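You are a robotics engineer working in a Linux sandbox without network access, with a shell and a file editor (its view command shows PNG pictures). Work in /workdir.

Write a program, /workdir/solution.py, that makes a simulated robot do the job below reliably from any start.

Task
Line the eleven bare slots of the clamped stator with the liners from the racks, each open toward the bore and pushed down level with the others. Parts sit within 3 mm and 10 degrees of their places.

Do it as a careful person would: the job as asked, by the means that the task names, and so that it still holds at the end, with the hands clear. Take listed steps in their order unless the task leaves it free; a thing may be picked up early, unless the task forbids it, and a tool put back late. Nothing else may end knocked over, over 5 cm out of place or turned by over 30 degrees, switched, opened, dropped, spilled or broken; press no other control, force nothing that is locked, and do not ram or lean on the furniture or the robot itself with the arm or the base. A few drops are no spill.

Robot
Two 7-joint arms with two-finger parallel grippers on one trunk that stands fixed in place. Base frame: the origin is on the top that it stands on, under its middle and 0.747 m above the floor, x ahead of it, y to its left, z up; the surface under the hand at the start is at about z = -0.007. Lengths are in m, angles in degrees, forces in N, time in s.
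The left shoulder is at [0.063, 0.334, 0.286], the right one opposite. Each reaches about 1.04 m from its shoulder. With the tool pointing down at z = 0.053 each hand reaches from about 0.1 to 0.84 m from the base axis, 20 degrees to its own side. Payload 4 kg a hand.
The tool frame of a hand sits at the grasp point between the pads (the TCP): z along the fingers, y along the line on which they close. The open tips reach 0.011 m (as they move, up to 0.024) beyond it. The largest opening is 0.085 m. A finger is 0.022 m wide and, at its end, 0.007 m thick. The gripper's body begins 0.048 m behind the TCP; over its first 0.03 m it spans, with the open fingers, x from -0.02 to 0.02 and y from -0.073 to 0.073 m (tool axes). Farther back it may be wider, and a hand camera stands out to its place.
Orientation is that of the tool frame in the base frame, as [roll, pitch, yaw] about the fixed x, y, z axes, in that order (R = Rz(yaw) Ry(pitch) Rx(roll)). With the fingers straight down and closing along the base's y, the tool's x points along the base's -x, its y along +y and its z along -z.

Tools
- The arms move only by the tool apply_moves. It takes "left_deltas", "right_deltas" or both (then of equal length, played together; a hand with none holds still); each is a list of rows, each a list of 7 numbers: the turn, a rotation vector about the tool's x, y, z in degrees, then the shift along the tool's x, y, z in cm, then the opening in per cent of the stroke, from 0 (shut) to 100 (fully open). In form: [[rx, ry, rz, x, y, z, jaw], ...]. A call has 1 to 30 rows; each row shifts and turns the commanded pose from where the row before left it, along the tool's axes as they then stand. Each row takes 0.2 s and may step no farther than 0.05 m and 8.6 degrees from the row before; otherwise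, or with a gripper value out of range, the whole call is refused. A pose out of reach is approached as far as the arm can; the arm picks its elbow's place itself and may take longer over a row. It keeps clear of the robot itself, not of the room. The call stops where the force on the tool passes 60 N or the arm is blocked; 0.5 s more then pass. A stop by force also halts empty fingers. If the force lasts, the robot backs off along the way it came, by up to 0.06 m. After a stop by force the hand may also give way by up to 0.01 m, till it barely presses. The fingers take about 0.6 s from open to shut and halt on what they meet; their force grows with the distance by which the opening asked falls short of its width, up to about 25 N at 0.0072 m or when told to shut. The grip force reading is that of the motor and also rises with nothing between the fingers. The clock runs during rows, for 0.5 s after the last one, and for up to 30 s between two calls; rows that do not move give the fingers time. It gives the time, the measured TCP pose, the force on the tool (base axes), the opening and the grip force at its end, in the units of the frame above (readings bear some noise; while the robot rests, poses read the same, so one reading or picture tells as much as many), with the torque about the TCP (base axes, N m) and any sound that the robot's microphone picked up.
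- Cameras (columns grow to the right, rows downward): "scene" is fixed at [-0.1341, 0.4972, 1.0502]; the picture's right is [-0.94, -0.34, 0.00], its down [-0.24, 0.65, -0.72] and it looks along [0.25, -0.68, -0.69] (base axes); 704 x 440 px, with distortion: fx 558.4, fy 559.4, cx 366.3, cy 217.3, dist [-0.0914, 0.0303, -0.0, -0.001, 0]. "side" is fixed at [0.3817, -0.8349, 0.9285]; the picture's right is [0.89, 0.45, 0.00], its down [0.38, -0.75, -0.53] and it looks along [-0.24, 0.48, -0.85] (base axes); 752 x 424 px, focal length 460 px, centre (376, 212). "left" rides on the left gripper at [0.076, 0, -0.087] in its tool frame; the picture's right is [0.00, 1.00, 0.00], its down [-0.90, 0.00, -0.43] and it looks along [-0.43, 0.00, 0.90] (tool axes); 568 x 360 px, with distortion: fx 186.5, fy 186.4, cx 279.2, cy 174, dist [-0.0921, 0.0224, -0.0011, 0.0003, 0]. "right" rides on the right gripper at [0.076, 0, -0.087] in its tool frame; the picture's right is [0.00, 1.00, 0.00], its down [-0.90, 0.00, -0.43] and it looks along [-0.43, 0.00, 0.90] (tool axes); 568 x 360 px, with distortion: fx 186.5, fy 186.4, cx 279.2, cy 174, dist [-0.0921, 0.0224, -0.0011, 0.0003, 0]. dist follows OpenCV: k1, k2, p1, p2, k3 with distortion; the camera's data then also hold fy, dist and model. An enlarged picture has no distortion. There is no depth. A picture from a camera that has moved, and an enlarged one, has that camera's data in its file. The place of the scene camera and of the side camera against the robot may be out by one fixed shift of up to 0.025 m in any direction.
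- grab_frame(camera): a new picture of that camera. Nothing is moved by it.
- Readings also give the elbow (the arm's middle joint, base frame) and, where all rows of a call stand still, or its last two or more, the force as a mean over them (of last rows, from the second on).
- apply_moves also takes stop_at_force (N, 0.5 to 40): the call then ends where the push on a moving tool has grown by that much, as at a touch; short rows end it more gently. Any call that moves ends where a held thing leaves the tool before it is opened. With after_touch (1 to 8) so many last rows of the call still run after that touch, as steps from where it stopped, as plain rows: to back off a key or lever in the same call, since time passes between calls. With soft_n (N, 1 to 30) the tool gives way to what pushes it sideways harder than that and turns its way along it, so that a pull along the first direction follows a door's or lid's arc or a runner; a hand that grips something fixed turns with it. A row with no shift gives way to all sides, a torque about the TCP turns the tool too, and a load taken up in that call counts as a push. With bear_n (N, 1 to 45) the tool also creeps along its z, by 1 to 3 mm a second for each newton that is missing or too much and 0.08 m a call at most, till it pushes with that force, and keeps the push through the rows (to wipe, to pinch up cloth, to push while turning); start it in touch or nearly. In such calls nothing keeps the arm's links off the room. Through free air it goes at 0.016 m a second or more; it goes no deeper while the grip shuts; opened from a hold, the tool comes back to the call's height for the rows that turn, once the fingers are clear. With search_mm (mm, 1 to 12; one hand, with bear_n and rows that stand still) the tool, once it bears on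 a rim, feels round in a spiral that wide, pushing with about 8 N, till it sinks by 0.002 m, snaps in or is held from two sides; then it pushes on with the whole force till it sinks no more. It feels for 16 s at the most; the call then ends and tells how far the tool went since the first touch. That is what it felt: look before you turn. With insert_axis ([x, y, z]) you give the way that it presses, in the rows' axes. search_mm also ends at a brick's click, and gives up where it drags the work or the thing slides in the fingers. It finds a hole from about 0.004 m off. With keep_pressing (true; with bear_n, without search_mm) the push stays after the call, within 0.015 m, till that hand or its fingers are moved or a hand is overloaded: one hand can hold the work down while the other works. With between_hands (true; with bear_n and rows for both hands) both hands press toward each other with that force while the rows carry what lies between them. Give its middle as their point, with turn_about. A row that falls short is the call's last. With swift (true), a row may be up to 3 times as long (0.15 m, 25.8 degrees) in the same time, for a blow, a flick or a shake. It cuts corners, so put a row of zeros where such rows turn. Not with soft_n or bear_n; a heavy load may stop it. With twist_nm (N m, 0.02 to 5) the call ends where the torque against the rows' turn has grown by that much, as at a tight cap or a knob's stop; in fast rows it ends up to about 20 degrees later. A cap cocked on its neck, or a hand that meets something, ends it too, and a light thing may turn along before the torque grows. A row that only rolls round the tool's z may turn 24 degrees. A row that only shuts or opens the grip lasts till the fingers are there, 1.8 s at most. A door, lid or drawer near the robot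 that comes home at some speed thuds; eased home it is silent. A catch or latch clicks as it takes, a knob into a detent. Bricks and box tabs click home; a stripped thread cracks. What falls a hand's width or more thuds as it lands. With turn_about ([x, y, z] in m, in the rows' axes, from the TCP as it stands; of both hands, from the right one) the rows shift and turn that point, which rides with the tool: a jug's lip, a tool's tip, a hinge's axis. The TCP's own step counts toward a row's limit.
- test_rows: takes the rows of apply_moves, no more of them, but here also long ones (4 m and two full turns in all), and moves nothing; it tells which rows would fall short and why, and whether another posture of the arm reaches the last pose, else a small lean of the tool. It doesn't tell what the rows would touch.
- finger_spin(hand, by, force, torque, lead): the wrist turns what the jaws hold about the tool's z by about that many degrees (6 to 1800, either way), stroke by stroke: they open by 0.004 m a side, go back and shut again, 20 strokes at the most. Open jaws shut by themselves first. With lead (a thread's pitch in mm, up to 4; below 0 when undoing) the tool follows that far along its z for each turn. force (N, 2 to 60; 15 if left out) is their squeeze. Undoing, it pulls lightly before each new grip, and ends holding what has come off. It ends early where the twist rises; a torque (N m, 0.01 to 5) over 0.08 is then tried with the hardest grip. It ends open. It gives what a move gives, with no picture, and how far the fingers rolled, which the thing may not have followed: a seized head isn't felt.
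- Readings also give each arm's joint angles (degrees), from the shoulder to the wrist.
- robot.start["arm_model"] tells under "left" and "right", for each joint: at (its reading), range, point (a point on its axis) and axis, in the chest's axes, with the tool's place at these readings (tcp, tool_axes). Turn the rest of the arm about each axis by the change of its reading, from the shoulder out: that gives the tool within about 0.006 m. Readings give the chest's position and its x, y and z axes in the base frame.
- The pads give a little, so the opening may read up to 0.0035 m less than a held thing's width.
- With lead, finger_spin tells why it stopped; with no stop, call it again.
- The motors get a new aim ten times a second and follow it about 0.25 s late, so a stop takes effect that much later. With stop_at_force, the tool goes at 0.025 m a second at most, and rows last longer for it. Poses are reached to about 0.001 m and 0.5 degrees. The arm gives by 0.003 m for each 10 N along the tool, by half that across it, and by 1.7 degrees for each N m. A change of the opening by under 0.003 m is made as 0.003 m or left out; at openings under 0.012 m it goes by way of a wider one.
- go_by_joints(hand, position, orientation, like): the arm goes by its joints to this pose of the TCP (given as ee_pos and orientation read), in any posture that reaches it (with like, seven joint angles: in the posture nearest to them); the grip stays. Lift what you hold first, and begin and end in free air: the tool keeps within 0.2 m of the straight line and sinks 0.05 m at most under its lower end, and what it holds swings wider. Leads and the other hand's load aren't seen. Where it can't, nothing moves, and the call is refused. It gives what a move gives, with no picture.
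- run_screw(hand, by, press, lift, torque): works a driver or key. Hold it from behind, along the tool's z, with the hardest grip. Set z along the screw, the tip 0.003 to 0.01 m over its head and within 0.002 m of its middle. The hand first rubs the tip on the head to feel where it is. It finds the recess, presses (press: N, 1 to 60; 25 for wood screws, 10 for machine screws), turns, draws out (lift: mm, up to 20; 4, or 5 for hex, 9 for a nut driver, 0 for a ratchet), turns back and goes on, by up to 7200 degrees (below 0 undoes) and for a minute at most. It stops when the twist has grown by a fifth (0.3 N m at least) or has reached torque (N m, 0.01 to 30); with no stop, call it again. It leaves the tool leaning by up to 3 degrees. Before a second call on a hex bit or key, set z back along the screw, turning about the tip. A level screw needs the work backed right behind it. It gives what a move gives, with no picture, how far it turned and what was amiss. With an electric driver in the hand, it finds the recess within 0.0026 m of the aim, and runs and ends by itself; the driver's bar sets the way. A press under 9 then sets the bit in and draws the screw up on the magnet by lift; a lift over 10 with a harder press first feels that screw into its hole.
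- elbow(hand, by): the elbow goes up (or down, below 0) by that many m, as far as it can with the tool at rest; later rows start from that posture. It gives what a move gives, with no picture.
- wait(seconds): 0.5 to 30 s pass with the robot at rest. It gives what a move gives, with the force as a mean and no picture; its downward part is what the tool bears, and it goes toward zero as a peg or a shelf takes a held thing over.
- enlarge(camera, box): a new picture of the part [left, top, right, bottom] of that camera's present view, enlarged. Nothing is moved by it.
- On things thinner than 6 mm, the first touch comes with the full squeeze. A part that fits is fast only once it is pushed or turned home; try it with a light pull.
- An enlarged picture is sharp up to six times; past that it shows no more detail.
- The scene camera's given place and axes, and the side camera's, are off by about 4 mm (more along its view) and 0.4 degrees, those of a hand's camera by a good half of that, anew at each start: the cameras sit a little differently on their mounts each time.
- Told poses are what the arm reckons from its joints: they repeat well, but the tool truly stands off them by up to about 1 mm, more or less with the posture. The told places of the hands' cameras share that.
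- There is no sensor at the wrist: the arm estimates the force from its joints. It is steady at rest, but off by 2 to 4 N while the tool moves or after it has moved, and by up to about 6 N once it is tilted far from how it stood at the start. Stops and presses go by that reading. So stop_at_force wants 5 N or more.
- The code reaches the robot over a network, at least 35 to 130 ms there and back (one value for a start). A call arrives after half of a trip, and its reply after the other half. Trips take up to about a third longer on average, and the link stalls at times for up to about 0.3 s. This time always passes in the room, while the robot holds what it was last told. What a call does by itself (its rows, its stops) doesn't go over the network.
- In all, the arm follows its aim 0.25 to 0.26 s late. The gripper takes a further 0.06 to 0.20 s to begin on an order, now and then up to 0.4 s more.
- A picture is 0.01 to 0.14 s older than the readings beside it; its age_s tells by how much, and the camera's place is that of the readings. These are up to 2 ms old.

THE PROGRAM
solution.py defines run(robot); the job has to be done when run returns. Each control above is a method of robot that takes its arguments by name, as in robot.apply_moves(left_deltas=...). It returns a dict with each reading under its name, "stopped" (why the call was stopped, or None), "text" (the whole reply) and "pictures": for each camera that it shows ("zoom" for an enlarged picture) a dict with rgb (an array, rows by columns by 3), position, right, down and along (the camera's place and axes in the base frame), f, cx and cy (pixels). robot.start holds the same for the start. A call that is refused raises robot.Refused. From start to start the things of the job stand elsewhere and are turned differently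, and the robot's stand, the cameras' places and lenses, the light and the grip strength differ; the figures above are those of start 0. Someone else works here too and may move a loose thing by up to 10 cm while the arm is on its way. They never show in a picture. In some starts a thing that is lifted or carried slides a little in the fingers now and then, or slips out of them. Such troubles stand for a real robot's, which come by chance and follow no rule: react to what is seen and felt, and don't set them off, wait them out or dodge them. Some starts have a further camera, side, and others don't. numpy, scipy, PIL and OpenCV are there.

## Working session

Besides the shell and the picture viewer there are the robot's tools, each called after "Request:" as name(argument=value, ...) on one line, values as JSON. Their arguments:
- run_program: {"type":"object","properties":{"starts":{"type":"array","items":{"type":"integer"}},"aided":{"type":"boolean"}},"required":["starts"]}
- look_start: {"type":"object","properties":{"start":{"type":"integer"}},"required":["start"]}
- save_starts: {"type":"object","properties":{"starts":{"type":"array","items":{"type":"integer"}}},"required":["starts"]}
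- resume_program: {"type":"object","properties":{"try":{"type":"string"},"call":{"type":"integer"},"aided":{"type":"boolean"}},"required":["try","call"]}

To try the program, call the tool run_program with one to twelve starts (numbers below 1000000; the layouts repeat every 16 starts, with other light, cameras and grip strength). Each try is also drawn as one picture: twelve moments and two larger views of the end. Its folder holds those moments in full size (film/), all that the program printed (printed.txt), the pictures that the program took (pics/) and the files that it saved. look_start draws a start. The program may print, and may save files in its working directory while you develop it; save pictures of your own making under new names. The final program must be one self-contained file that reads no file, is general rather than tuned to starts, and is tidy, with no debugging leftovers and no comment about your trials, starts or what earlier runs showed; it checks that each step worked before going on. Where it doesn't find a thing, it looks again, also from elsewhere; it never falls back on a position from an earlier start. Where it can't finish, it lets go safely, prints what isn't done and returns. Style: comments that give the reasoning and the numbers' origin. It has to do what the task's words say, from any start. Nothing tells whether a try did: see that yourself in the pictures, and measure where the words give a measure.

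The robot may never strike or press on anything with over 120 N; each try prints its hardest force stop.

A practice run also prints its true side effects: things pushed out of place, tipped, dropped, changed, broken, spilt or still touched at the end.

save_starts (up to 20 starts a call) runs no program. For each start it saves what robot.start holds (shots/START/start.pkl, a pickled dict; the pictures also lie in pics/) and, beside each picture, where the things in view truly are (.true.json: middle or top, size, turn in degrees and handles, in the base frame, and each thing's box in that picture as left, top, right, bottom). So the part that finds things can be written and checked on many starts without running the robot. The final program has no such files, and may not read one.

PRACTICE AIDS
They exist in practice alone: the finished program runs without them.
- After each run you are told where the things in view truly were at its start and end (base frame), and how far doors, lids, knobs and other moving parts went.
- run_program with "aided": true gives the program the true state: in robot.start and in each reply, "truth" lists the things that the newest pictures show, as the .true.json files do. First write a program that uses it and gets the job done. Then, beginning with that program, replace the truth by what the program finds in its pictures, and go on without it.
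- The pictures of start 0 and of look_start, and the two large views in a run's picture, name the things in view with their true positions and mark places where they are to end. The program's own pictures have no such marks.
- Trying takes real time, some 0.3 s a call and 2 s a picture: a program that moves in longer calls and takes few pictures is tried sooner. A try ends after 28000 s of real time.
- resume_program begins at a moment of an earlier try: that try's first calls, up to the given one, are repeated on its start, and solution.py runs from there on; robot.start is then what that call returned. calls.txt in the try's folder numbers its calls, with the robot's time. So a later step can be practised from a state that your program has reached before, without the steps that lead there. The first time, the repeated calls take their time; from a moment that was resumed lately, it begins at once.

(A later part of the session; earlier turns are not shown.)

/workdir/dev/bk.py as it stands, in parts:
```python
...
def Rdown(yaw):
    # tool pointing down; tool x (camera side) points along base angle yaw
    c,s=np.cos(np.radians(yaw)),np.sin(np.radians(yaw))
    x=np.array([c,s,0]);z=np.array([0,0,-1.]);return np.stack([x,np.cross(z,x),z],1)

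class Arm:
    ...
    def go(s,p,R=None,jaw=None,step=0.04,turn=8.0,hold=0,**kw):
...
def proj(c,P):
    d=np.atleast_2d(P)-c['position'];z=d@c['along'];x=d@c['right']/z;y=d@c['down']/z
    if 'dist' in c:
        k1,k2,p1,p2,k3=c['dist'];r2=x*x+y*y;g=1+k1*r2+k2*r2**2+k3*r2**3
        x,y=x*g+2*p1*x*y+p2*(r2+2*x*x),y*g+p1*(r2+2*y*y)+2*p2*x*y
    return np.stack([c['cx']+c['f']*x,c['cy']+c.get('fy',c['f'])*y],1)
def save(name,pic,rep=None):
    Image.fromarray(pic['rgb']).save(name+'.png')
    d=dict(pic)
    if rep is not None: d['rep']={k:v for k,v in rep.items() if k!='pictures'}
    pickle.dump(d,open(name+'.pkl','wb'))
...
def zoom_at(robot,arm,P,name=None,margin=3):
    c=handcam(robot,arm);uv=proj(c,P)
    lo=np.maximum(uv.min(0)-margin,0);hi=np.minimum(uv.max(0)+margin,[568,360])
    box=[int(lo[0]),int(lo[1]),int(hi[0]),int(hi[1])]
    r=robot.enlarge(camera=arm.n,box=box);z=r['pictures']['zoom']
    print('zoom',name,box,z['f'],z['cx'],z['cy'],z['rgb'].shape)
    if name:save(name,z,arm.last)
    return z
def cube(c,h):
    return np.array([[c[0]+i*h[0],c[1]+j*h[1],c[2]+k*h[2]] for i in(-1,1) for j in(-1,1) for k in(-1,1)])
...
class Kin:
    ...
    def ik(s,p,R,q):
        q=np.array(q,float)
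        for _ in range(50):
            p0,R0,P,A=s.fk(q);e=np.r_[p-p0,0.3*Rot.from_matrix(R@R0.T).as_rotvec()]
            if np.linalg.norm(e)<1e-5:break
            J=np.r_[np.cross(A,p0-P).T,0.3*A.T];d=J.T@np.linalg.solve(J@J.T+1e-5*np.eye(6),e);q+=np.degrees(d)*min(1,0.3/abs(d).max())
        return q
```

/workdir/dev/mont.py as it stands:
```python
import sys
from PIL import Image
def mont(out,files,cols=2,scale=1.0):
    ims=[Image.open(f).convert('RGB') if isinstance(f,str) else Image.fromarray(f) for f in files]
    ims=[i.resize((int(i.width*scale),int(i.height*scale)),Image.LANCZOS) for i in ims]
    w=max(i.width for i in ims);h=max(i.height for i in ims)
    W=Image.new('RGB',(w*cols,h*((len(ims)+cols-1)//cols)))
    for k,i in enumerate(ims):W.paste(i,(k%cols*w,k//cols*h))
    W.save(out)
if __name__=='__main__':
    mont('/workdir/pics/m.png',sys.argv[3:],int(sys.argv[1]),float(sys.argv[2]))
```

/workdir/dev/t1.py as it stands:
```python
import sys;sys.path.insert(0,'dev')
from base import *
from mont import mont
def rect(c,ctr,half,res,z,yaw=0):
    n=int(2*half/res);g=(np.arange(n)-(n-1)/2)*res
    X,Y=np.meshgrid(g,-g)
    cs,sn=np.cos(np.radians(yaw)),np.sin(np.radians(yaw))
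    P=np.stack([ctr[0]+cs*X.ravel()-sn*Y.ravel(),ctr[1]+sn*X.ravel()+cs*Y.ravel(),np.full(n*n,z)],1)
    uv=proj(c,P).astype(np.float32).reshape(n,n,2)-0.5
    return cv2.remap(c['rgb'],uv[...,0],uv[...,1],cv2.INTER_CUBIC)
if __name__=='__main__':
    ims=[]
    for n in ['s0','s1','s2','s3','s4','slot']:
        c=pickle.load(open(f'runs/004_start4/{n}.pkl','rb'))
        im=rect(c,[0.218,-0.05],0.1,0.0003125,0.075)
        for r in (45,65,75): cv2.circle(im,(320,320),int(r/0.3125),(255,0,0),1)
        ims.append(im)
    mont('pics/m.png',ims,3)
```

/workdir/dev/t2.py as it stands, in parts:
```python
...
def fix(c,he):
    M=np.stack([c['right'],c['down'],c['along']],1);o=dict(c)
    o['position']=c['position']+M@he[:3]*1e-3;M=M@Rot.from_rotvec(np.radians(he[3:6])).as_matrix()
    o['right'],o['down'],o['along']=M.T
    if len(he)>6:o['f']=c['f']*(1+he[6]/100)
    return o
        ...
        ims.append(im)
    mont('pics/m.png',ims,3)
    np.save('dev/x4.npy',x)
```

```bash
cd /workdir; cat > dev/t5.py <<'EOF'
from t2 import *
import glob
from scipy.signal import fftconvolve
ims=[];out={}
for s in range(16):
    d=glob.glob(f'runs/00[67]_start{s}')[0]
    res=0.002;X,Y=np.meshgrid(np.arange(0.9,-0.3,-res),np.arange(0.75,-1.15,-res),indexing='ij')
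    best=None
    for z in (0.076,0.0):
        acc=np.zeros(X.shape+(3,),np.uint8);q=np.full(X.shape,9.)
        for n in('raw_left','raw_right','z_left','z_right'):
            c=pickle.load(open(f'{d}/{n}.pkl','rb'))
            P=np.c_[X.ravel(),Y.ravel(),np.full(X.size,z)]
            uv=proj(c,P).astype(np.float32).reshape(X.shape+(2,))-.5
            im=cv2.remap(c['rgb'],uv[...,0],uv[...,1],cv2.INTER_LINEAR)
            k=np.hypot(X-c['position'][0],Y-c['position'][1])-0.1*(n[0]=='z')+10*(im.sum(2)==0)+2*(im.max(2)<35)
            acc[k<q]=im[k<q];q=np.minimum(k,q)
        if z>0:
            g=acc.mean(2);u,v=np.meshgrid(*[np.arange(-40,41)*res]*2,indexing='ij');r=np.hypot(u,v);m=((r>0.05)&(r<0.066))*1.;m/=m.sum()
            h=abs(fftconvolve(g,m*np.exp(24j*np.arctan2(v,u)),'same'))/np.sqrt(np.maximum(fftconvolve(g*g,m,'same')-fftconvolve(g,m,'same')**2,0)+25)
            i=np.unravel_index(h.argmax(),h.shape);S=(X[i],Y[i]);top=h[i];h[np.hypot(X-S[0],Y-S[1])<0.03]=0
            print(s,np.round(S,3),round(top,2),round(h.max(),2),'dist L/R',np.round([np.hypot(S[0]-.06,S[1]-.33),np.hypot(S[0]-.06,S[1]+.33)],3))
    for gx in np.arange(-0.2,0.9,0.2):
        for gy in np.arange(-1,0.7,0.2):cv2.circle(acc,(int((0.75-gy)/res),int((0.9-gx)/res)),7 if abs(gx)+abs(gy)<.01 else 3,(255,0,0),-1)
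    cv2.putText(acc,str(s),(10,50),0,2,(255,255,0),3)
    ims.append(acc)
mont('pics/m.png',ims,4,0.52)
EOF
python3 dev/t5.py
```

```text
0 [ 0.222 -0.426] 0.43 0.15 dist L/R [0.773 0.188]
1 [0.216 0.11 ] 0.28 0.15 dist L/R [0.27  0.467]
2 [ 0.26  -0.144] 0.51 0.13 dist L/R [0.514 0.273]
3 [ 0.29  -0.356] 0.61 0.17 dist L/R [0.724 0.231]
4 [ 0.216 -0.06 ] 0.4 0.14 dist L/R [0.42  0.312]
5 [ 0.28  -0.294] 0.51 0.15 dist L/R [0.662 0.223]
6 [ 0.262 -0.116] 0.57 0.18 dist L/R [0.49  0.294]
7 [0.278 0.132] 0.44 0.14 dist L/R [0.294 0.511]
8 [ 0.32  -0.304] 0.61 0.17 dist L/R [0.685 0.261]
9 [0.238 0.086] 0.29 0.13 dist L/R [0.302 0.452]
10 [ 0.264 -0.108] 0.61 0.15 dist L/R [0.483 0.301]
11 [ 0.27  -0.162] 0.57 0.18 dist L/R [0.535 0.269]
12 [ 0.272 -0.094] 0.57 0.16 dist L/R [0.474 0.317]
13 [ 0.294 -0.388] 0.43 0.15 dist L/R [0.755 0.241]
14 [ 0.268 -0.37 ] 0.43 0.15 dist L/R [0.73  0.212]
15 [ 0.292 -0.156] 0.66 0.17 dist L/R [0.539 0.29 ]
```

View /workdir/pics/m.png

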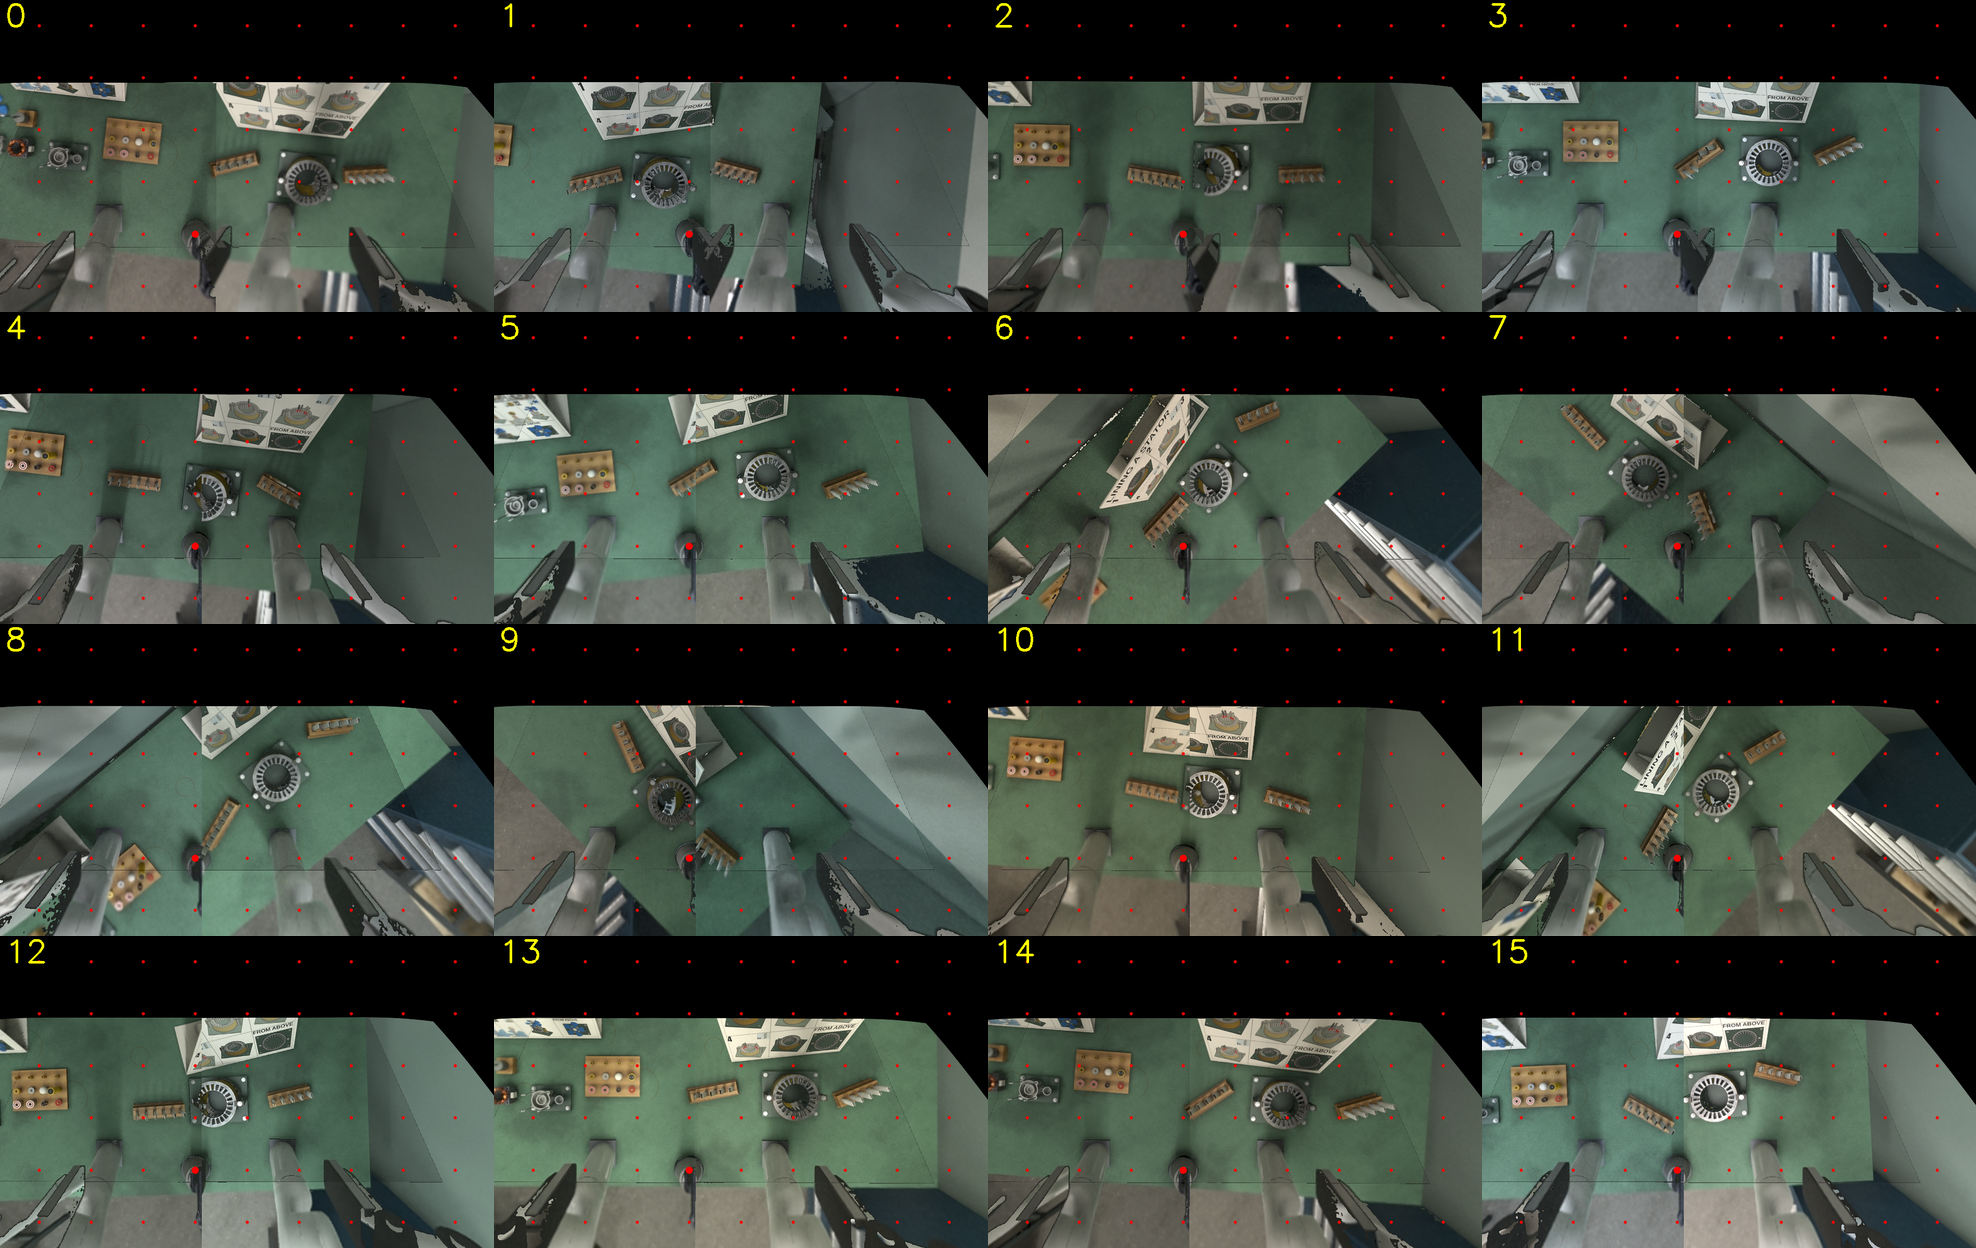

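```bash
cd /workdir && cat dev/bk.py > solution.py; cat >> solution.py <<'EOF'
def run(robot):
    np.set_printoptions(precision=3,suppress=True,linewidth=150)
    L=Arm(robot,'left');Rr=Arm(robot,'right');K={h:Kin(robot.start,h) for h in('left','right')}
    def gj(A,p,R,seed=None):
        p=np.array(p);q=K[A.n].ik(p,R,A.last[A.n+'_joint angles'] if seed is None else seed)
        r=robot.go_by_joints(hand=A.n,position=p.tolist(),orientation=Rot.from_matrix(R).as_euler('xyz',degrees=True).tolist(),like=q.tolist())
        A.last=r;A.p,A.R=p,R
        print(A.n,r['time'],'want',q,'got',r[A.n+'_joint angles'],r[A.n+'_ee_pos'],r['stopped'],r['text'].split('\n')[-1])
    # right camera looks along +y, level
    Rl=Rot.from_euler('x',64.5,degrees=True).as_matrix()@Rdown(270)
    Rl=Rot.from_euler('x',85,degrees=True).as_matrix()@Rdown(90)
    Rr.go([0.4,-0.3,0.42])
    gj(Rr,[0.35,-0.2,0.42],Rdown(90))
    L.go([0.3,0.25,0.3],Rdown(180),jaw=25)
    gj(Rr,[0.3,-0.05,0.33],Rl)
    zoom_at(robot,Rr,cube(L.p+[0,0,0.1],[0.15,0.0,0.14]),'g1')
    gj(L,L.p,Rdown(270))
    zoom_at(robot,Rr,cube(L.p+[0,0,0.1],[0.15,0.0,0.14]),'g2')
    zoom_at(robot,Rr,cube(L.p+[0,0,0.03],[0.08,0.0,0.06]),'g3')
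    # does a following row start from the commanded pose?
    for i in range(3):L.go(L.p+[0,0,0.02])
    gj(L,[0.3,0.35,0.45],Rdown(0))
    gj(Rr,[0.3,-0.1,0.3],Rdown(0))
    gj(Rr,[0.2,0.0,0.18],Rot.from_euler('y',25,degrees=True).as_matrix()@Rdown(0))
    zoom_at(robot,Rr,cube([0,0,0.13],[0.08,0.1,0.13]),'m1')
    gj(Rr,[0.3,-0.25,0.4],Rdown(0))
    for cam in('scene','side'):
        for n,P in(('mast',cube([-0.03,0,0.2],[0.15,0.1,0.2])),('leaf',cube([0.477,-0.215,0.13],[0.12,0.23,0.14]))):
            uv=proj(robot.start['pictures'][cam],P);sh=robot.start['pictures'][cam]['rgb'].shape
            box=np.r_[np.maximum(uv.min(0),0),np.minimum(uv.max(0),[sh[1],sh[0]])].astype(int).tolist()
            save(n+cam,robot.enlarge(camera=cam,box=box)['pictures']['zoom'])
    print(' '*3000)
EOF
```

```text
(no output)
```

Request:
run_program(starts=[2], aided=true)

```text
start 2: the program ran to its end; ended at 47 s after 20 calls; force stops 0; side effects: none; picture: runs/008_start2/film.png
truly, at the start (base frame, m): short slot liner middle [0.234, 0.197, 0.045], turned -100.0 degrees; short slot liner middle [0.229, 0.166, 0.045], turned -100.0 degrees; short slot liner middle [0.223, 0.134, 0.045], turned -100.0 degrees; short slot liner middle [0.218, 0.103, 0.045], turned -100.0 degrees; short slot liner middle [0.212, 0.071, 0.045], turned -100.0 degrees; short slot liner middle [0.207, 0.04, 0.045], turned -100.0 degrees; short slot liner middle [0.231, -0.384, 0.045], turned -88.0 degrees; short slot liner middle [0.232, -0.416, 0.045], turned -88.0 degrees; short slot liner middle [0.234, -0.448, 0.045], turned -88.0 degrees; short slot liner middle [0.235, -0.48, 0.045], turned -88.0 degrees; short slot liner middle [0.236, -0.512, 0.045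], turned -88.0 degrees; lining leaflet middle [0.515, -0.244, 0.131], turned -88.0 degrees; short liner rack middle [0.234, -0.448, 0.014], turned -88.0 degrees
truly, at the end (base frame, m): short slot liner middle [0.234, 0.197, 0.045], turned -100.0 degrees; short slot liner middle [0.229, 0.166, 0.045], turned -100.0 degrees; short slot liner middle [0.223, 0.134, 0.045], turned -100.0 degrees; short slot liner middle [0.218, 0.103, 0.045], turned -100.0 degrees; short slot liner middle [0.212, 0.071, 0.045], turned -100.0 degrees; short slot liner middle [0.207, 0.04, 0.045], turned -100.0 degrees; short slot liner middle [0.231, -0.384, 0.045], turned -88.0 degrees; short slot liner middle [0.232, -0.416, 0.045], turned -88.0 degrees; short slot liner middle [0.234, -0.448, 0.045], turned -88.0 degrees; short slot liner middle [0.235, -0.48, 0.045], turned -88.0 degrees; short slot liner middle [0.236, -0.512, 0.045], turned -88.0 degrees; lining leaflet middle [0.515, -0.244, 0.131], turned -88.0 degrees; yellow capacitor middle [0.336, 0.462, 0.037], turned -91.0 degrees; short liner rack middle [0.234, -0.448, 0.014], turned -88.0 degrees; red fibre washer middle [0.286, 0.463, 0.017], turned -91.0 degrees
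```

```bash
cd /workdir; grep -v '^ ' runs/008_start2/printed.txt | cut -c1-215; cat > dev/t6.py <<'EOF'
from t2 import *
def plane(c,o,u,v,half,n=640,step=0.02):
    g=(np.arange(n)-(n-1)/2)*2*half/n;A,B=np.meshgrid(g,-g)
    P=np.array(o)+A.reshape(-1,1)*np.array(u)+B.reshape(-1,1)*np.array(v)
    uv=proj(c,P).astype(np.float32).reshape(n,n,2)-.5
    im=cv2.remap(c['rgb'],uv[...,0],uv[...,1],cv2.INTER_CUBIC);im=(255*(im/255.)**0.6).astype(np.uint8)
    K=int(half/step)
    for i in range(-K,K+1):
        for j in range(-K,K+1):cv2.circle(im,(int(n/2+i*step*n/2/half),int(n/2+j*step*n/2/half)),3 if i%5==0 and j%5==0 else 1,(255,0,0) if i and j else (0,255,255),-1)
    return im
if __name__=='__main__':
    L=lambda n:pickle.load(open(f'runs/008_start2/{n}.pkl','rb'))
    X,Y,Z=np.eye(3)
    mont('pics/m.png',[plane(L('g1'),[.3,.25,.4],X,Z,.16),plane(L('g2'),[.3,.25,.4],X,Z,.16),plane(L('m1'),[0,0,0.1],Y,Z,.16),plane(L('mastscene'),[0,0,.1],X,Z,.2),plane(L('mastside'),[0,0,.1],X,Z,.2),plane(L('leafscene'),[0.5077,-0.034,0.099],X,Z,.2)],3)
EOF
python3 dev/t6.py
```

```text
right t 1.9 go [ 0.4  -0.3   0.42] err mm [-0.3  0.4  0.7] rot [ 0.1 -0.1  0. ] F [0.4, -0.6, 0.2] w 0.0853 0.0 stop None q [72.4, 6.6, 77.5, 83.5, -6.3, 94.9, -175.5]
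right 13.4 want [  96.637   -2.871   70.43    86.793    2.712   94.171 -296.043] got [-43.4, 6.5, -74.7, 83.9, -173.8, -94.2, -120.7] [0.3503, -0.2001, 0.4197] None chest axes: [[1.0, 0.0, 0.0], [0.0, 1.0, 0.0], [0.
left t 16.1 go [0.3  0.25 0.3 ] err mm [-0.3 -0.2  0.5] rot [ 0.  -0.1 -0. ] F [-0.5, 0.1, 0.1] w 0.0216 0.0 stop None q [1.6, -6.3, -14.6, 113.5, -1.6, 72.6, 164.4]
right 21.9 want [ -42.754   35.9    -49.046  142.159 -262.839  -59.462  -14.362] got [-54.3, 79.4, -98.3, 141.9, -150.0, -2.7, -133.0] [0.2998, -0.0498, 0.3298] None chest axes: [[1.0, 0.0, 0.0], [0.0, 1.0, 0.0], [0
zoom g1 [178, 0, 379, 149] 405.3 285.8 411.7 (357, 568, 3)
left 27.2 want [ -6.586  -6.329 -21.681 113.297  -2.442  72.603  75.754] got [-5.1, -6.2, -20.2, 113.4, -2.4, 72.6, 75.9] [0.2999, 0.25, 0.2997] None chest axes: [[1.0, 0.0, 0.0], [0.0, 1.0, 0.0], [0.0, 0.0, 1.0]]
zoom g2 [178, 0, 379, 149] 405.3 285.8 411.7 (357, 568, 3)
zoom g3 [233, 77, 325, 144] 955.8 285.1 511.3 (357, 568, 3)
left t 28.3 go [0.3  0.25 0.32] err mm [0.2 0.  0.7] rot [-0.   0.2  0.2] F [2.6, 1.8, 2.7] w 0.0216 0.1 stop None q [-5.1, -7.2, -19.7, 110.1, -2.7, 76.7, 76.3]
left t 29.1 go [0.3  0.25 0.34] err mm [0. 0. 0.] rot [-0.   0.2  0.2] F [1.3, 0.9, 0.4] w 0.0216 0.0 stop None q [-5.0, -7.8, -19.3, 107.0, -2.8, 80.4, 76.6]
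left t 29.8 go [0.3  0.25 0.36] err mm [-0.4 -0.4  0.2] rot [-0.   0.2  0.2] F [2.5, 1.0, 1.4] w 0.0216 0.2 stop None q [-4.9, -8.2, -18.9, 103.6, -2.8, 84.2, 76.7]
left 33.9 want [-24.016  -9.312 -14.476  88.204  -2.355 100.809   9.277] got [-21.6, -9.4, -12.6, 88.3, -2.1, 100.6, 8.5] [0.3003, 0.35, 0.4497] None chest axes: [[1.0, 0.0, 0.0], [0.0, 1.0, 0.0], [0.0, 0.0, 1.0]]
right 42.1 want [-124.18    -4.962 -162.351  102.904 -181.572  -72.375 -217.759] got [50.6, 4.3, 7.8, 103.4, -0.7, 72.3, -42.9] [0.3003, -0.1001, 0.3002] None chest axes: [[1.0, 0.0, 0.0], [0.0, 1.0, 0.0], [0.0, 0.0
right 43.9 want [ 52.348  26.217   2.677 103.936 -21.624  68.178 -38.415] got [53.4, 26.4, 3.8, 103.8, -21.9, 68.4, -38.2] [0.1997, 0.0006, 0.1792] None chest axes: [[1.0, 0.0, 0.0], [0.0, 1.0, 0.0], [0.0, 0.0, 1.0]
zoom m1 [166, 152, 393, 360] 291.7 283.7 35.4 (357, 568, 3)
right 46.4 want [ 42.1    -9.56   19.162  97.569   3.127  91.472 -23.115] got [42.1, -9.8, 19.2, 97.6, 3.1, 91.4, -23.1] [0.2997, -0.2509, 0.4006] None chest axes: [[1.0, -0.0001, 0.0], [0.0001, 1.0, 0.0], [0.0, 0.0
```

View /workdir/pics/m.png

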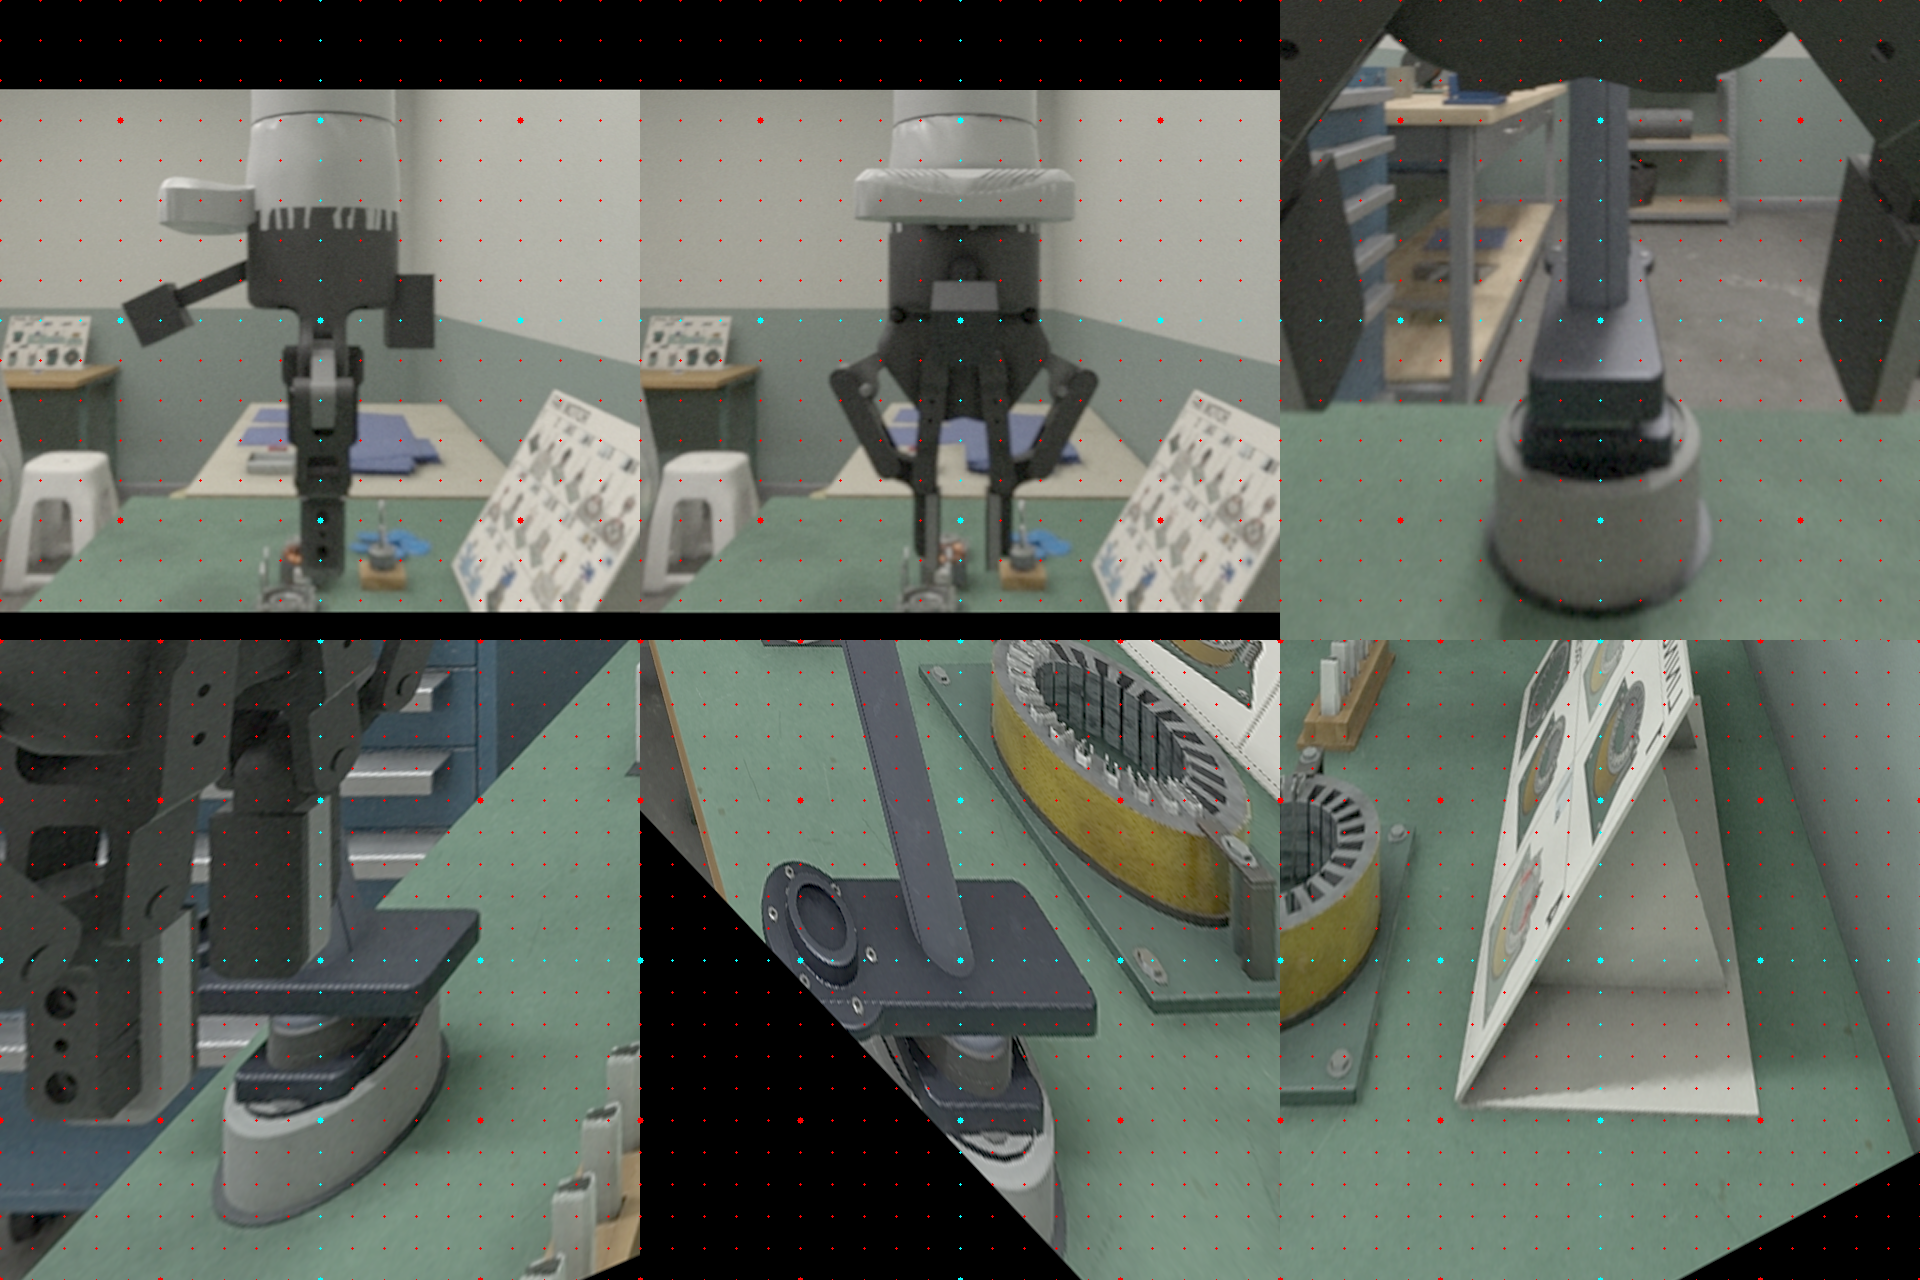

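```bash
mkdir -p /workdir/src && cd /workdir && cat > src/a_head.py <<'EOF'
"""Lines the bare slots of a clamped stator with the liners from the racks.

Lengths are in m and angles in degrees. A pose is a 4 x 4 matrix in the base
frame. A liner's own frame sits in the middle of its upper end, with x toward
its closed back and z down its length: the axes of a tool that holds it from
above with the hand camera behind its back.
"""
import heapq
import itertools

import cv2
import numpy as np
from scipy import ndimage, signal
from scipy.optimize import least_squares, linear_sum_assignment
from scipy.spatial.transform import Rotation

MM = 0.001
X, Y, Z = np.eye(3)

# The parts' sizes, measured in enlarged pictures.
SLOTS, SLOT_STEP, BARE_SLOTS = 24, 15.0, 11
RING_RADIUS, SLOT_BACK, BORE_RADIUS = 77.4 * MM, 66.85 * MM, 46.6 * MM
TOOTH_WIDTH = 6.5 * MM
SEAT_RADIUS = 57.4 * MM       # a liner's middle, with equal play before and behind it
STACK_HEIGHT = 80 * MM        # the stator's top face over the bench
SEAT_PROUD = 8 * MM           # a seated liner's top over that face
RACKED_HEIGHT = 84 * MM       # a racked liner's top over the bench
LINER_LENGTH, LINER_DEPTH, LINER_WIDTH = 76 * MM, 18 * MM, 9.2 * MM
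LEAFLET_WIDTH, LEAFLET_SLOPE, LEAFLET_LEAN = 0.42, 0.306, 30.0

# The gripper, from the robot's description.
STROKE, TIP_REACH, PAD_HALF = 85 * MM, 23.5 * MM, 11 * MM


class Setback(Exception):
    """A step did not work out; the job may go on after a new look."""


# ---------------------------------------------------------------- geometry

def unit(v):
    return v / np.maximum(np.linalg.norm(v, axis=-1, keepdims=True), 1e-12)


def heading(angle):
    a = np.radians(angle)
    return np.stack([np.cos(a), np.sin(a), np.zeros_like(a)], -1)


def bearing(v):
    return np.degrees(np.arctan2(v[1], v[0]))


def shift(v):
    pose = np.eye(4)
    pose[:3, 3] = v
    return pose


def turn(rotation_vector):
    pose = np.eye(4)
    pose[:3, :3] = Rotation.from_rotvec(rotation_vector, degrees=True).as_matrix()
    return pose


def turn_between(a, b):
    """The rotation vector from pose a to pose b, in a's axes."""
    return Rotation.from_matrix(a[:3, :3].T @ b[:3, :3]).as_rotvec(degrees=True)


def downward(position, yaw):
    """The pose with z straight down and x along the bearing yaw."""
    return shift(position) @ turn(yaw * Z) @ turn(180 * X)


def raised(pose, height):
    return shift(height * Z) @ pose


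def apply(pose, points):
    return np.asarray(points) @ pose[:3, :3].T + pose[:3, 3]


def flat_distance(a, b):
    return np.linalg.norm((a - b)[..., :2], axis=-1)


def box_distance(pose, half):
    inverse = np.linalg.inv(pose)

    def distance(points):
        d = np.abs(apply(inverse, points)) - half
        return np.linalg.norm(np.maximum(d, 0), axis=-1) + np.minimum(d.max(-1), 0)
    return distance


def rod_distance(a, b, radius):
    a, span = np.asarray(a), np.subtract(b, a)

    def distance(points):
        t = np.clip(((points - a) * span).sum(-1) / (span * span).sum(-1), 0, 1)
        return np.linalg.norm(points - a - t[..., None] * span, axis=-1) - radius
    return distance


def wall_distance(outward, offset):
    return lambda points: offset - points @ outward


EOF
cat > src/c_plan.py <<'EOF'
# ---------------------------------------------------------------- planning

# Balls (x, y, z, radius; tool frame) that cover the hand: linkage, body, wrist,
# hand camera and its strut, the box opposite, and the wrist's sensor head.
HAND_BALLS = MM * np.array(
    [(0, s * y, z, r) for s in (-1, 1) for y, z, r in ((30, -38, 22), (48, -68, 26))]
    + [(0, 0, -70, 28)] + [(0, 0, z, 44) for z in range(-115, -300, -45)]
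    + [(82, 0, -103, 25), (50, 0, -120, 20), (-43, 0, -105, 27),
       (60, 28, -157, 27), (60, -28, -157, 27)])
FINGER_BALLS = MM * np.array([(0, s * 15, z, 15) for s in (-1, 1) for z in (10, -12)])
LINK_RADIUS = 0.055
# The trunk between the arms: its foot, the plate on that, and the post leaning back.
TRUNK = [rod_distance((0, 0, 0), (0, 0, 0.03), 0.06),
         box_distance(shift((-0.02, 0, 0.098)), (0.088, 0.028, 0.012)),
         rod_distance((0, 0, 0.1), (-0.21, 0, 0.8), 0.022)]
JOINT_MARGIN = np.array([10, 8, 10, 1.5, 10, 4, 10])   # room for the elbow's own drift
CLEARANCE = 12 * MM


class Chain:
    """The kinematics of one arm, for many postures at once."""

    def __init__(self, start, hand):
        model = start["arm_model"][hand]
        chest = shift(start["chest position"])
        chest[:3, :3] = np.transpose(start["chest axes"])
        self.at, self.limits = np.array(model["at"]), np.array(model["range"])
        self.points = apply(chest, model["point"])
        self.axes = unit(np.array(model["axis"]) @ chest[:3, :3].T)
        tool = shift(model["tcp"])
        tool[:3, :3] = np.transpose(model["tool_axes"])
        self.tool = chest @ tool
        # With all joints at zero the arm is upright and its axes are +-z and y by turns.
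        tool, points, axes = self.frames(np.zeros((1, 7)))
        self.upright_tool, self.signs = tool[0, :3, :3], np.sign(axes[0].sum(1))
        self.foot = points[0, 0] * (1, 1, 0)
        self.shoulder = self.foot + points[0, 1, 2] * Z
        self.upper, self.fore = np.diff(points[0, [1, 3, 5], 2])

    def frames(self, q):
        """The tool's pose and each joint's point and axis, for each row of q."""
        motion = np.tile(np.eye(4), (len(q), 1, 1))
        points, axes = [], []
        for point, axis, angle in zip(self.points, self.axes, np.radians(q - self.at).T):
            points.append(motion[:, :3, :3] @ point + motion[:, :3, 3])
            axes.append(motion[:, :3, :3] @ axis)
            motion[:, :3, :3] @= Rotation.from_rotvec(angle[:, None] * axis).as_matrix()
            motion[:, :3, 3] = points[-1] - motion[:, :3, :3] @ point
        return motion @ self.tool, np.stack(points, 1), np.stack(axes, 1)

    def follow(self, q, pose):
        """The postures nearest to q that reach the pose, and which of them are valid."""
        for _ in range(12):
            tool, points, axes = self.frames(q)
            twist = Rotation.from_matrix(pose[:3, :3] @ tool[:, :3, :3].transpose(0, 2, 1))
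            # 0.3 m, the hand's length, makes turns comparable with shifts.
            error = np.hstack([pose[:3, 3] - tool[:, :3, 3], 0.3 * twist.as_rotvec()])
            reached = np.linalg.norm(error, axis=1) < 0.3 * MM
            if reached.all():
                break
            rates = np.concatenate([np.cross(axes, tool[:, None, :3, 3] - points), 0.3 * axes], 2)
            normal = rates.transpose(0, 2, 1) @ rates + 1e-5 * np.eye(6)
            step = np.degrees(rates @ np.linalg.solve(normal, error[..., None]))[..., 0]
            q = q + step / np.maximum(1, np.abs(step).max(1, keepdims=True) / 15)
        spare = np.minimum(q - self.limits[:, 0], self.limits[:, 1] - q)
        # A nearly straight elbow follows rows badly.
        return q, reached & (spare > JOINT_MARGIN).all(1) & (q[:, 3] > 20)

    def postures(self, pose):
        """Postures that reach the pose, with how far each swings the elbow from upright."""
        wrist = pose[:3, 3] - pose[:3, 2] * np.linalg.norm(self.tool[:3, 3] - self.points[5])
        reach = wrist - self.shoulder
        cosine = (reach @ reach - self.upper ** 2 - self.fore ** 2) / (2 * self.upper * self.fore)
        if not -0.86 < cosine < 0.97:
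            return np.empty((0, 7)), np.empty(0)
        bend = np.arccos(cosine)
        lean = np.arccos(unit(reach)[2]) - np.arctan2(self.fore * np.sin(bend),
                                                      self.upper + self.fore * cosine)
        swings = np.array([1.0, -15, 15, -30, 30, -45, 45])   # 1, as 0 may be singular
        upper = (Rotation.from_rotvec(swings[:, None] * unit(reach), degrees=True)
                 * Rotation.from_euler("ZY", [np.radians(bearing(reach)), lean]))
        hand = ((upper * Rotation.from_rotvec(bend * Y)).inv()
                * Rotation.from_matrix(pose[:3, :3] @ self.upright_tool.T))

        def both_ways(rotation):
            angles = rotation.as_euler("ZYZ", degrees=True)
            return angles, (angles * (1, -1, 1) + (360, 180, 360)) % 360 - 180

        elbow = np.full((len(swings), 1), np.degrees(bend))
        seeds = [np.hstack([a, elbow, b]) for a in both_ways(upper) for b in both_ways(hand)]
        q, valid = self.follow(np.vstack(seeds) * self.signs, pose)
        return q[valid], np.abs(np.tile(swings, 4))[valid]

    def clearance(self, q, obstacles, tip_balls=()):
        """Each posture's least gap to the obstacles and to the arm's own root."""
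        tool, points, _ = self.frames(q)
        balls = np.vstack([HAND_BALLS, *tip_balls])
        hand = balls[:, :3] @ tool[:, :3, :3].transpose(0, 2, 1) + tool[:, None, :3, 3]
        elbow, wrist = points[:, 3:4], points[:, 5:6]
        t = np.linspace(0, 1, 6)[:, None]
        centres = np.concatenate(
            [hand, wrist + t * (elbow - wrist), elbow + 0.7 * t * (self.shoulder - elbow)], 1)
        radii = np.r_[balls[:, 3], np.full(2 * len(t), LINK_RADIUS)]
        root = [rod_distance(self.foot, self.shoulder, LINK_RADIUS),
                rod_distance(self.shoulder, elbow, LINK_RADIUS)]
        return np.min([(distance(centres) - radii).min(1) for distance in obstacles]
                      + [(distance(hand) - balls[:, 3]).min(1) for distance in root], 0)

    def stances(self, poses, obstacles):
        """Postures at poses[0] from which straight moves reach the other poses, with costs.

        The fingers are left out of the clearance: they are meant to reach the work.
        """
        first, swing = self.postures(poses[0])
        if not len(first):
            return first, swing
        q, good, gap, spare = first, True, np.inf, np.inf
        for pose in poses:
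            q, valid = self.follow(q, pose)
            good = good & valid
            gap = np.minimum(gap, self.clearance(q, obstacles))
            spare = np.minimum(spare, (self.limits[:, 1] - np.abs(q) - JOINT_MARGIN).min(1))
        # In degrees of joint travel that are worth avoiding the flaw: a swung elbow, a
        # wound-up arm, a joint near its end, a narrow gap.
        cost = (swing + 0.3 * np.abs(first[:, [2, 4]]).sum(1) + 10 * np.maximum(0, 6 - spare)
                + 3 * np.maximum(0, 35 - gap / MM))
        good = good & (gap > CLEARANCE)
        return first[good], cost[good]

    def passable(self, a, b, obstacles, tip_balls):
        """Whether the joints may run straight from posture a to posture b."""
        t = np.linspace(0, 1, int(np.abs(b - a).max() / 2) + 8)[:, None]
        q = a + t * (b - a)
        tcp = self.frames(q)[0][:, :3, 3]
        # go_by_joints refuses to stray by 0.2 m or to sink by 0.05 m.
        if (np.linalg.norm(tcp - tcp[0] - t * (tcp[-1] - tcp[0]), axis=1).max() > 0.16
                or tcp[:, 2].min() < min(tcp[0, 2], tcp[-1, 2]) - 0.035):
            return False
        gap = self.clearance(q, obstacles, tip_balls)
        return gap.min() > min(CLEARANCE, gap[0] - MM, gap[-1] - MM)

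    def route(self, a, b, detours, obstacles, tip_balls):
        """The shortest passable series of postures from a to b, or None."""
        nodes = [a, b, *detours]
        for q in (a, b, (a + b) / 2):
            for height in (0.04, 0.12, 0.22):
                over, valid = self.follow(q[None], raised(self.frames(q[None])[0][0], height))
                nodes += list(over[valid])
        queue, reached = [(0.0, [0])], set()
        while queue:
            length, path = heapq.heappop(queue)
            here = path[-1]
            if here in reached or (
                    here and not self.passable(nodes[path[-2]], nodes[here], obstacles, tip_balls)):
                continue
            if here == 1:
                return [nodes[i] for i in path[1:]]
            reached.add(here)
            for i in set(range(len(nodes))) - reached:
                # Each stop on the way takes about as long as 20 degrees of travel.
                travel = np.linalg.norm(nodes[i] - nodes[here]) + 20
                heapq.heappush(queue, (length + travel, path + [i]))
        return None


EOF
cat src/a_head.py src/c_plan.py > dev/ap.py; cat > dev/t7.py <<'EOF'
from ap import *
import pickle,glob,time
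S=[(.222,-.426,-6),(.216,.11,-6),(.26,-.144,-1),(.29,-.356,0),(.216,-.06,-7),(.28,-.294,6),(.262,-.116,45),(.278,.132,-41),(.32,-.304,40),(.238,.086,-45),(.264,-.108,-3),(.27,-.162,47),(.272,-.094,0),(.294,-.388,0),(.268,-.37,-4),(.292,-.156,3)]
for s in range(16):
    st=pickle.load(open(f'shots/{s}/start.pkl','rb'));tr=pickle.load(open(glob.glob(f'runs/00[67]_start{s}')[0]+'/truth.pkl','rb'))
    L=[t for t in tr if 'slot liner' in t['name']];tz=L[0]['foot_top_z'][1]-.084
    c=np.array([*S[s][:2],tz+.08]);A=S[s][2]
    L.sort(key=lambda t:-np.array(t['centre'])@heading(A+90))
    obs=TRUNK+[wall_distance(heading(A),c@heading(A)+.35)]
    t0=time.time();out=''
    for h in('left','right'):
        K=Chain(st,h)
        def best(P,hs):
            for ch,(pitch,flip) in zip('0123abcFGH',[(0,0),(10,0),(20,0),(30,0),(-10,0),(-20,0),(-30,0),(0,1),(20,1),(-20,1)]):
                T=P@shift((.002,0,.012))@turn(-pitch*Y)@turn(180*flip*Z)@shift((0,0,-.01))
                q,cost=K.stances([raised(T,x) for x in hs],obs)
                if len(q):return ch+('!' if cost.min()>50 else ' ')
            return '- '
        out+=f" {h[0]}: "+''.join(best(downward([*t['centre'][:2],tz+.084],t['yaw']+90),(.1,0)) for t in L)+'| '+''.join(best(downward(c+heading(A+15*k)*SEAT_RADIUS+.008*Z,A+15*k),(.1,.028)) for k in range(5,-6,-1))+'  '
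    print(f'{s:2d}',out,round(time.time()-t0,1))
EOF
python3 dev/t7.py
```

```text
 0  l: 0 0 0 0 0 0 - - - - - | 1 2 3 - - - - c c c c    r: 0 0 0 0 0 0 0 0 0 0 0 | 2!1 0!0!0 0 0 0 0 0 0    0.2
 1  l: 2 2 2 2 2 1!0 0 0 0 0 | 0 0 0 0 0 0 0 0 0 0 0    r: - c a 0 0 0 0 0 0!1 1!| 0 0 0 0 0 0 0 0 0 0 0    0.2
 2  l: 0!0!0 0 0 0 - - - - - | 0 0 0 0 0 0 0 0 0 0 0    r: 0 0 0 0 0 0 1!1 1 0!0 | 0 0 0 0 0 0 0 0 0 0 0    0.2
 3  l: 0 0 0 0 0 0 - - - - - | 0 0 1 - - c b b b b b    r: 0 0 0 0 0 0 0 0 0 0 0 | 0 0 0 0 0 0 0 0 0 0 0    0.2
 4  l: 1 1 1 0!0!0 0 0 0 0 a | 0 0 0 0 0 0 0 0 0 0 0    r: 0 0 0 0 0 0 1 1!2 2 2 | 0 0 0 0 0 0 0 0 0 0 0    0.2
 5  l: 0 0 0 0 0 0 - - - - - | 0 0 0 0 0 0 0 a a a a    r: 0 0 0 0 0 0 0 0 0 0 0 | 0 0 0 0 0 0 0 0 0 0 0    0.2
 6  l: a 0!0 0 0 0 0 c - - - | 0 0 0 0 0 0 0 0 0 0 0    r: 0 0 0 0 0 0 0 0 0 0 0 | 0 0 0 0 0 0 0 0 0 0 0    0.2
 7  l: 0 0 0 0 0 0 0 0 0 0 0 | 0 0 0 0 0 0 0 0 0 0 0    r: - - - - - 2 0 0 0 0!a!| 0 0 0 0 0 0 0 0 0 0 0!   0.2
 8  l: - a!0 0 0 0 - - - - - | 0!0 0 0 0 0 0 a a a a    r: - - 0 0 0 0 0 0 0 0 0 | 0 0 0 0 0 0 0 0 0 0 0    0.3
 9  l: 0 0 0 0 0 0 0!0!0 0 0 | 0 0 0 0 0 0 0 0 0 0 0    r: 2 1 0 0 0 0 0!0!a a!a!| 0 0 0 0 0 0 0 0 0 0 0    0.2
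10  l: 0 0 0 0 0 0 0 a b c - | 0 0 0 0 0 0 0 0 0 0 0    r: 0 0 0 0 0 0 1!1!1!1!1 | 0 0 0 0 0 0 0 0 0 0 0    0.2
11  l: a!0!0 0 0 0 0 - - - - | 0 0 0 0 0 0 0 0 0 0 0    r: 0 0 0 0 0 0 0 0 0 0 0 | 0 0 0 0 0 0 0 0 0 0 0    0.2
12  l: 1 1 0 0 0 0 0 0 - - - | 0 0 0 0 0 0 0 0 0 0 0    r: 0 0 0 0 0 0 1 1 0!0 0 | 0 0 0 0 0 0 0 0 0 0 0    0.2
13  l: 0 0 0 0 0 0 - - - - - | 1 1 2 - - - c c c c c    r: 0 0 0 0 0 0 0 0 0 0 0 | 0 0 0 0 0 0 0 0 0 0 0    0.1
14  l: 0 0 0 0 0 0 - - - - - | 0 0 1 - - c b!b b b b    r: 0 0 0 0 0 0 0 0 0 0 0 | 0 0 0 0 0 0 0 0 0 0 0    0.1
15  l: 0 0 0 0 0 0 a b c - - | 0 0 0 0 0 0 0 0 0 0 0    r: 0 0 0 0 0 0 0 0 0 0 0 | 0 0 0 0 0 0 0 0 0 0 0    0.2
```

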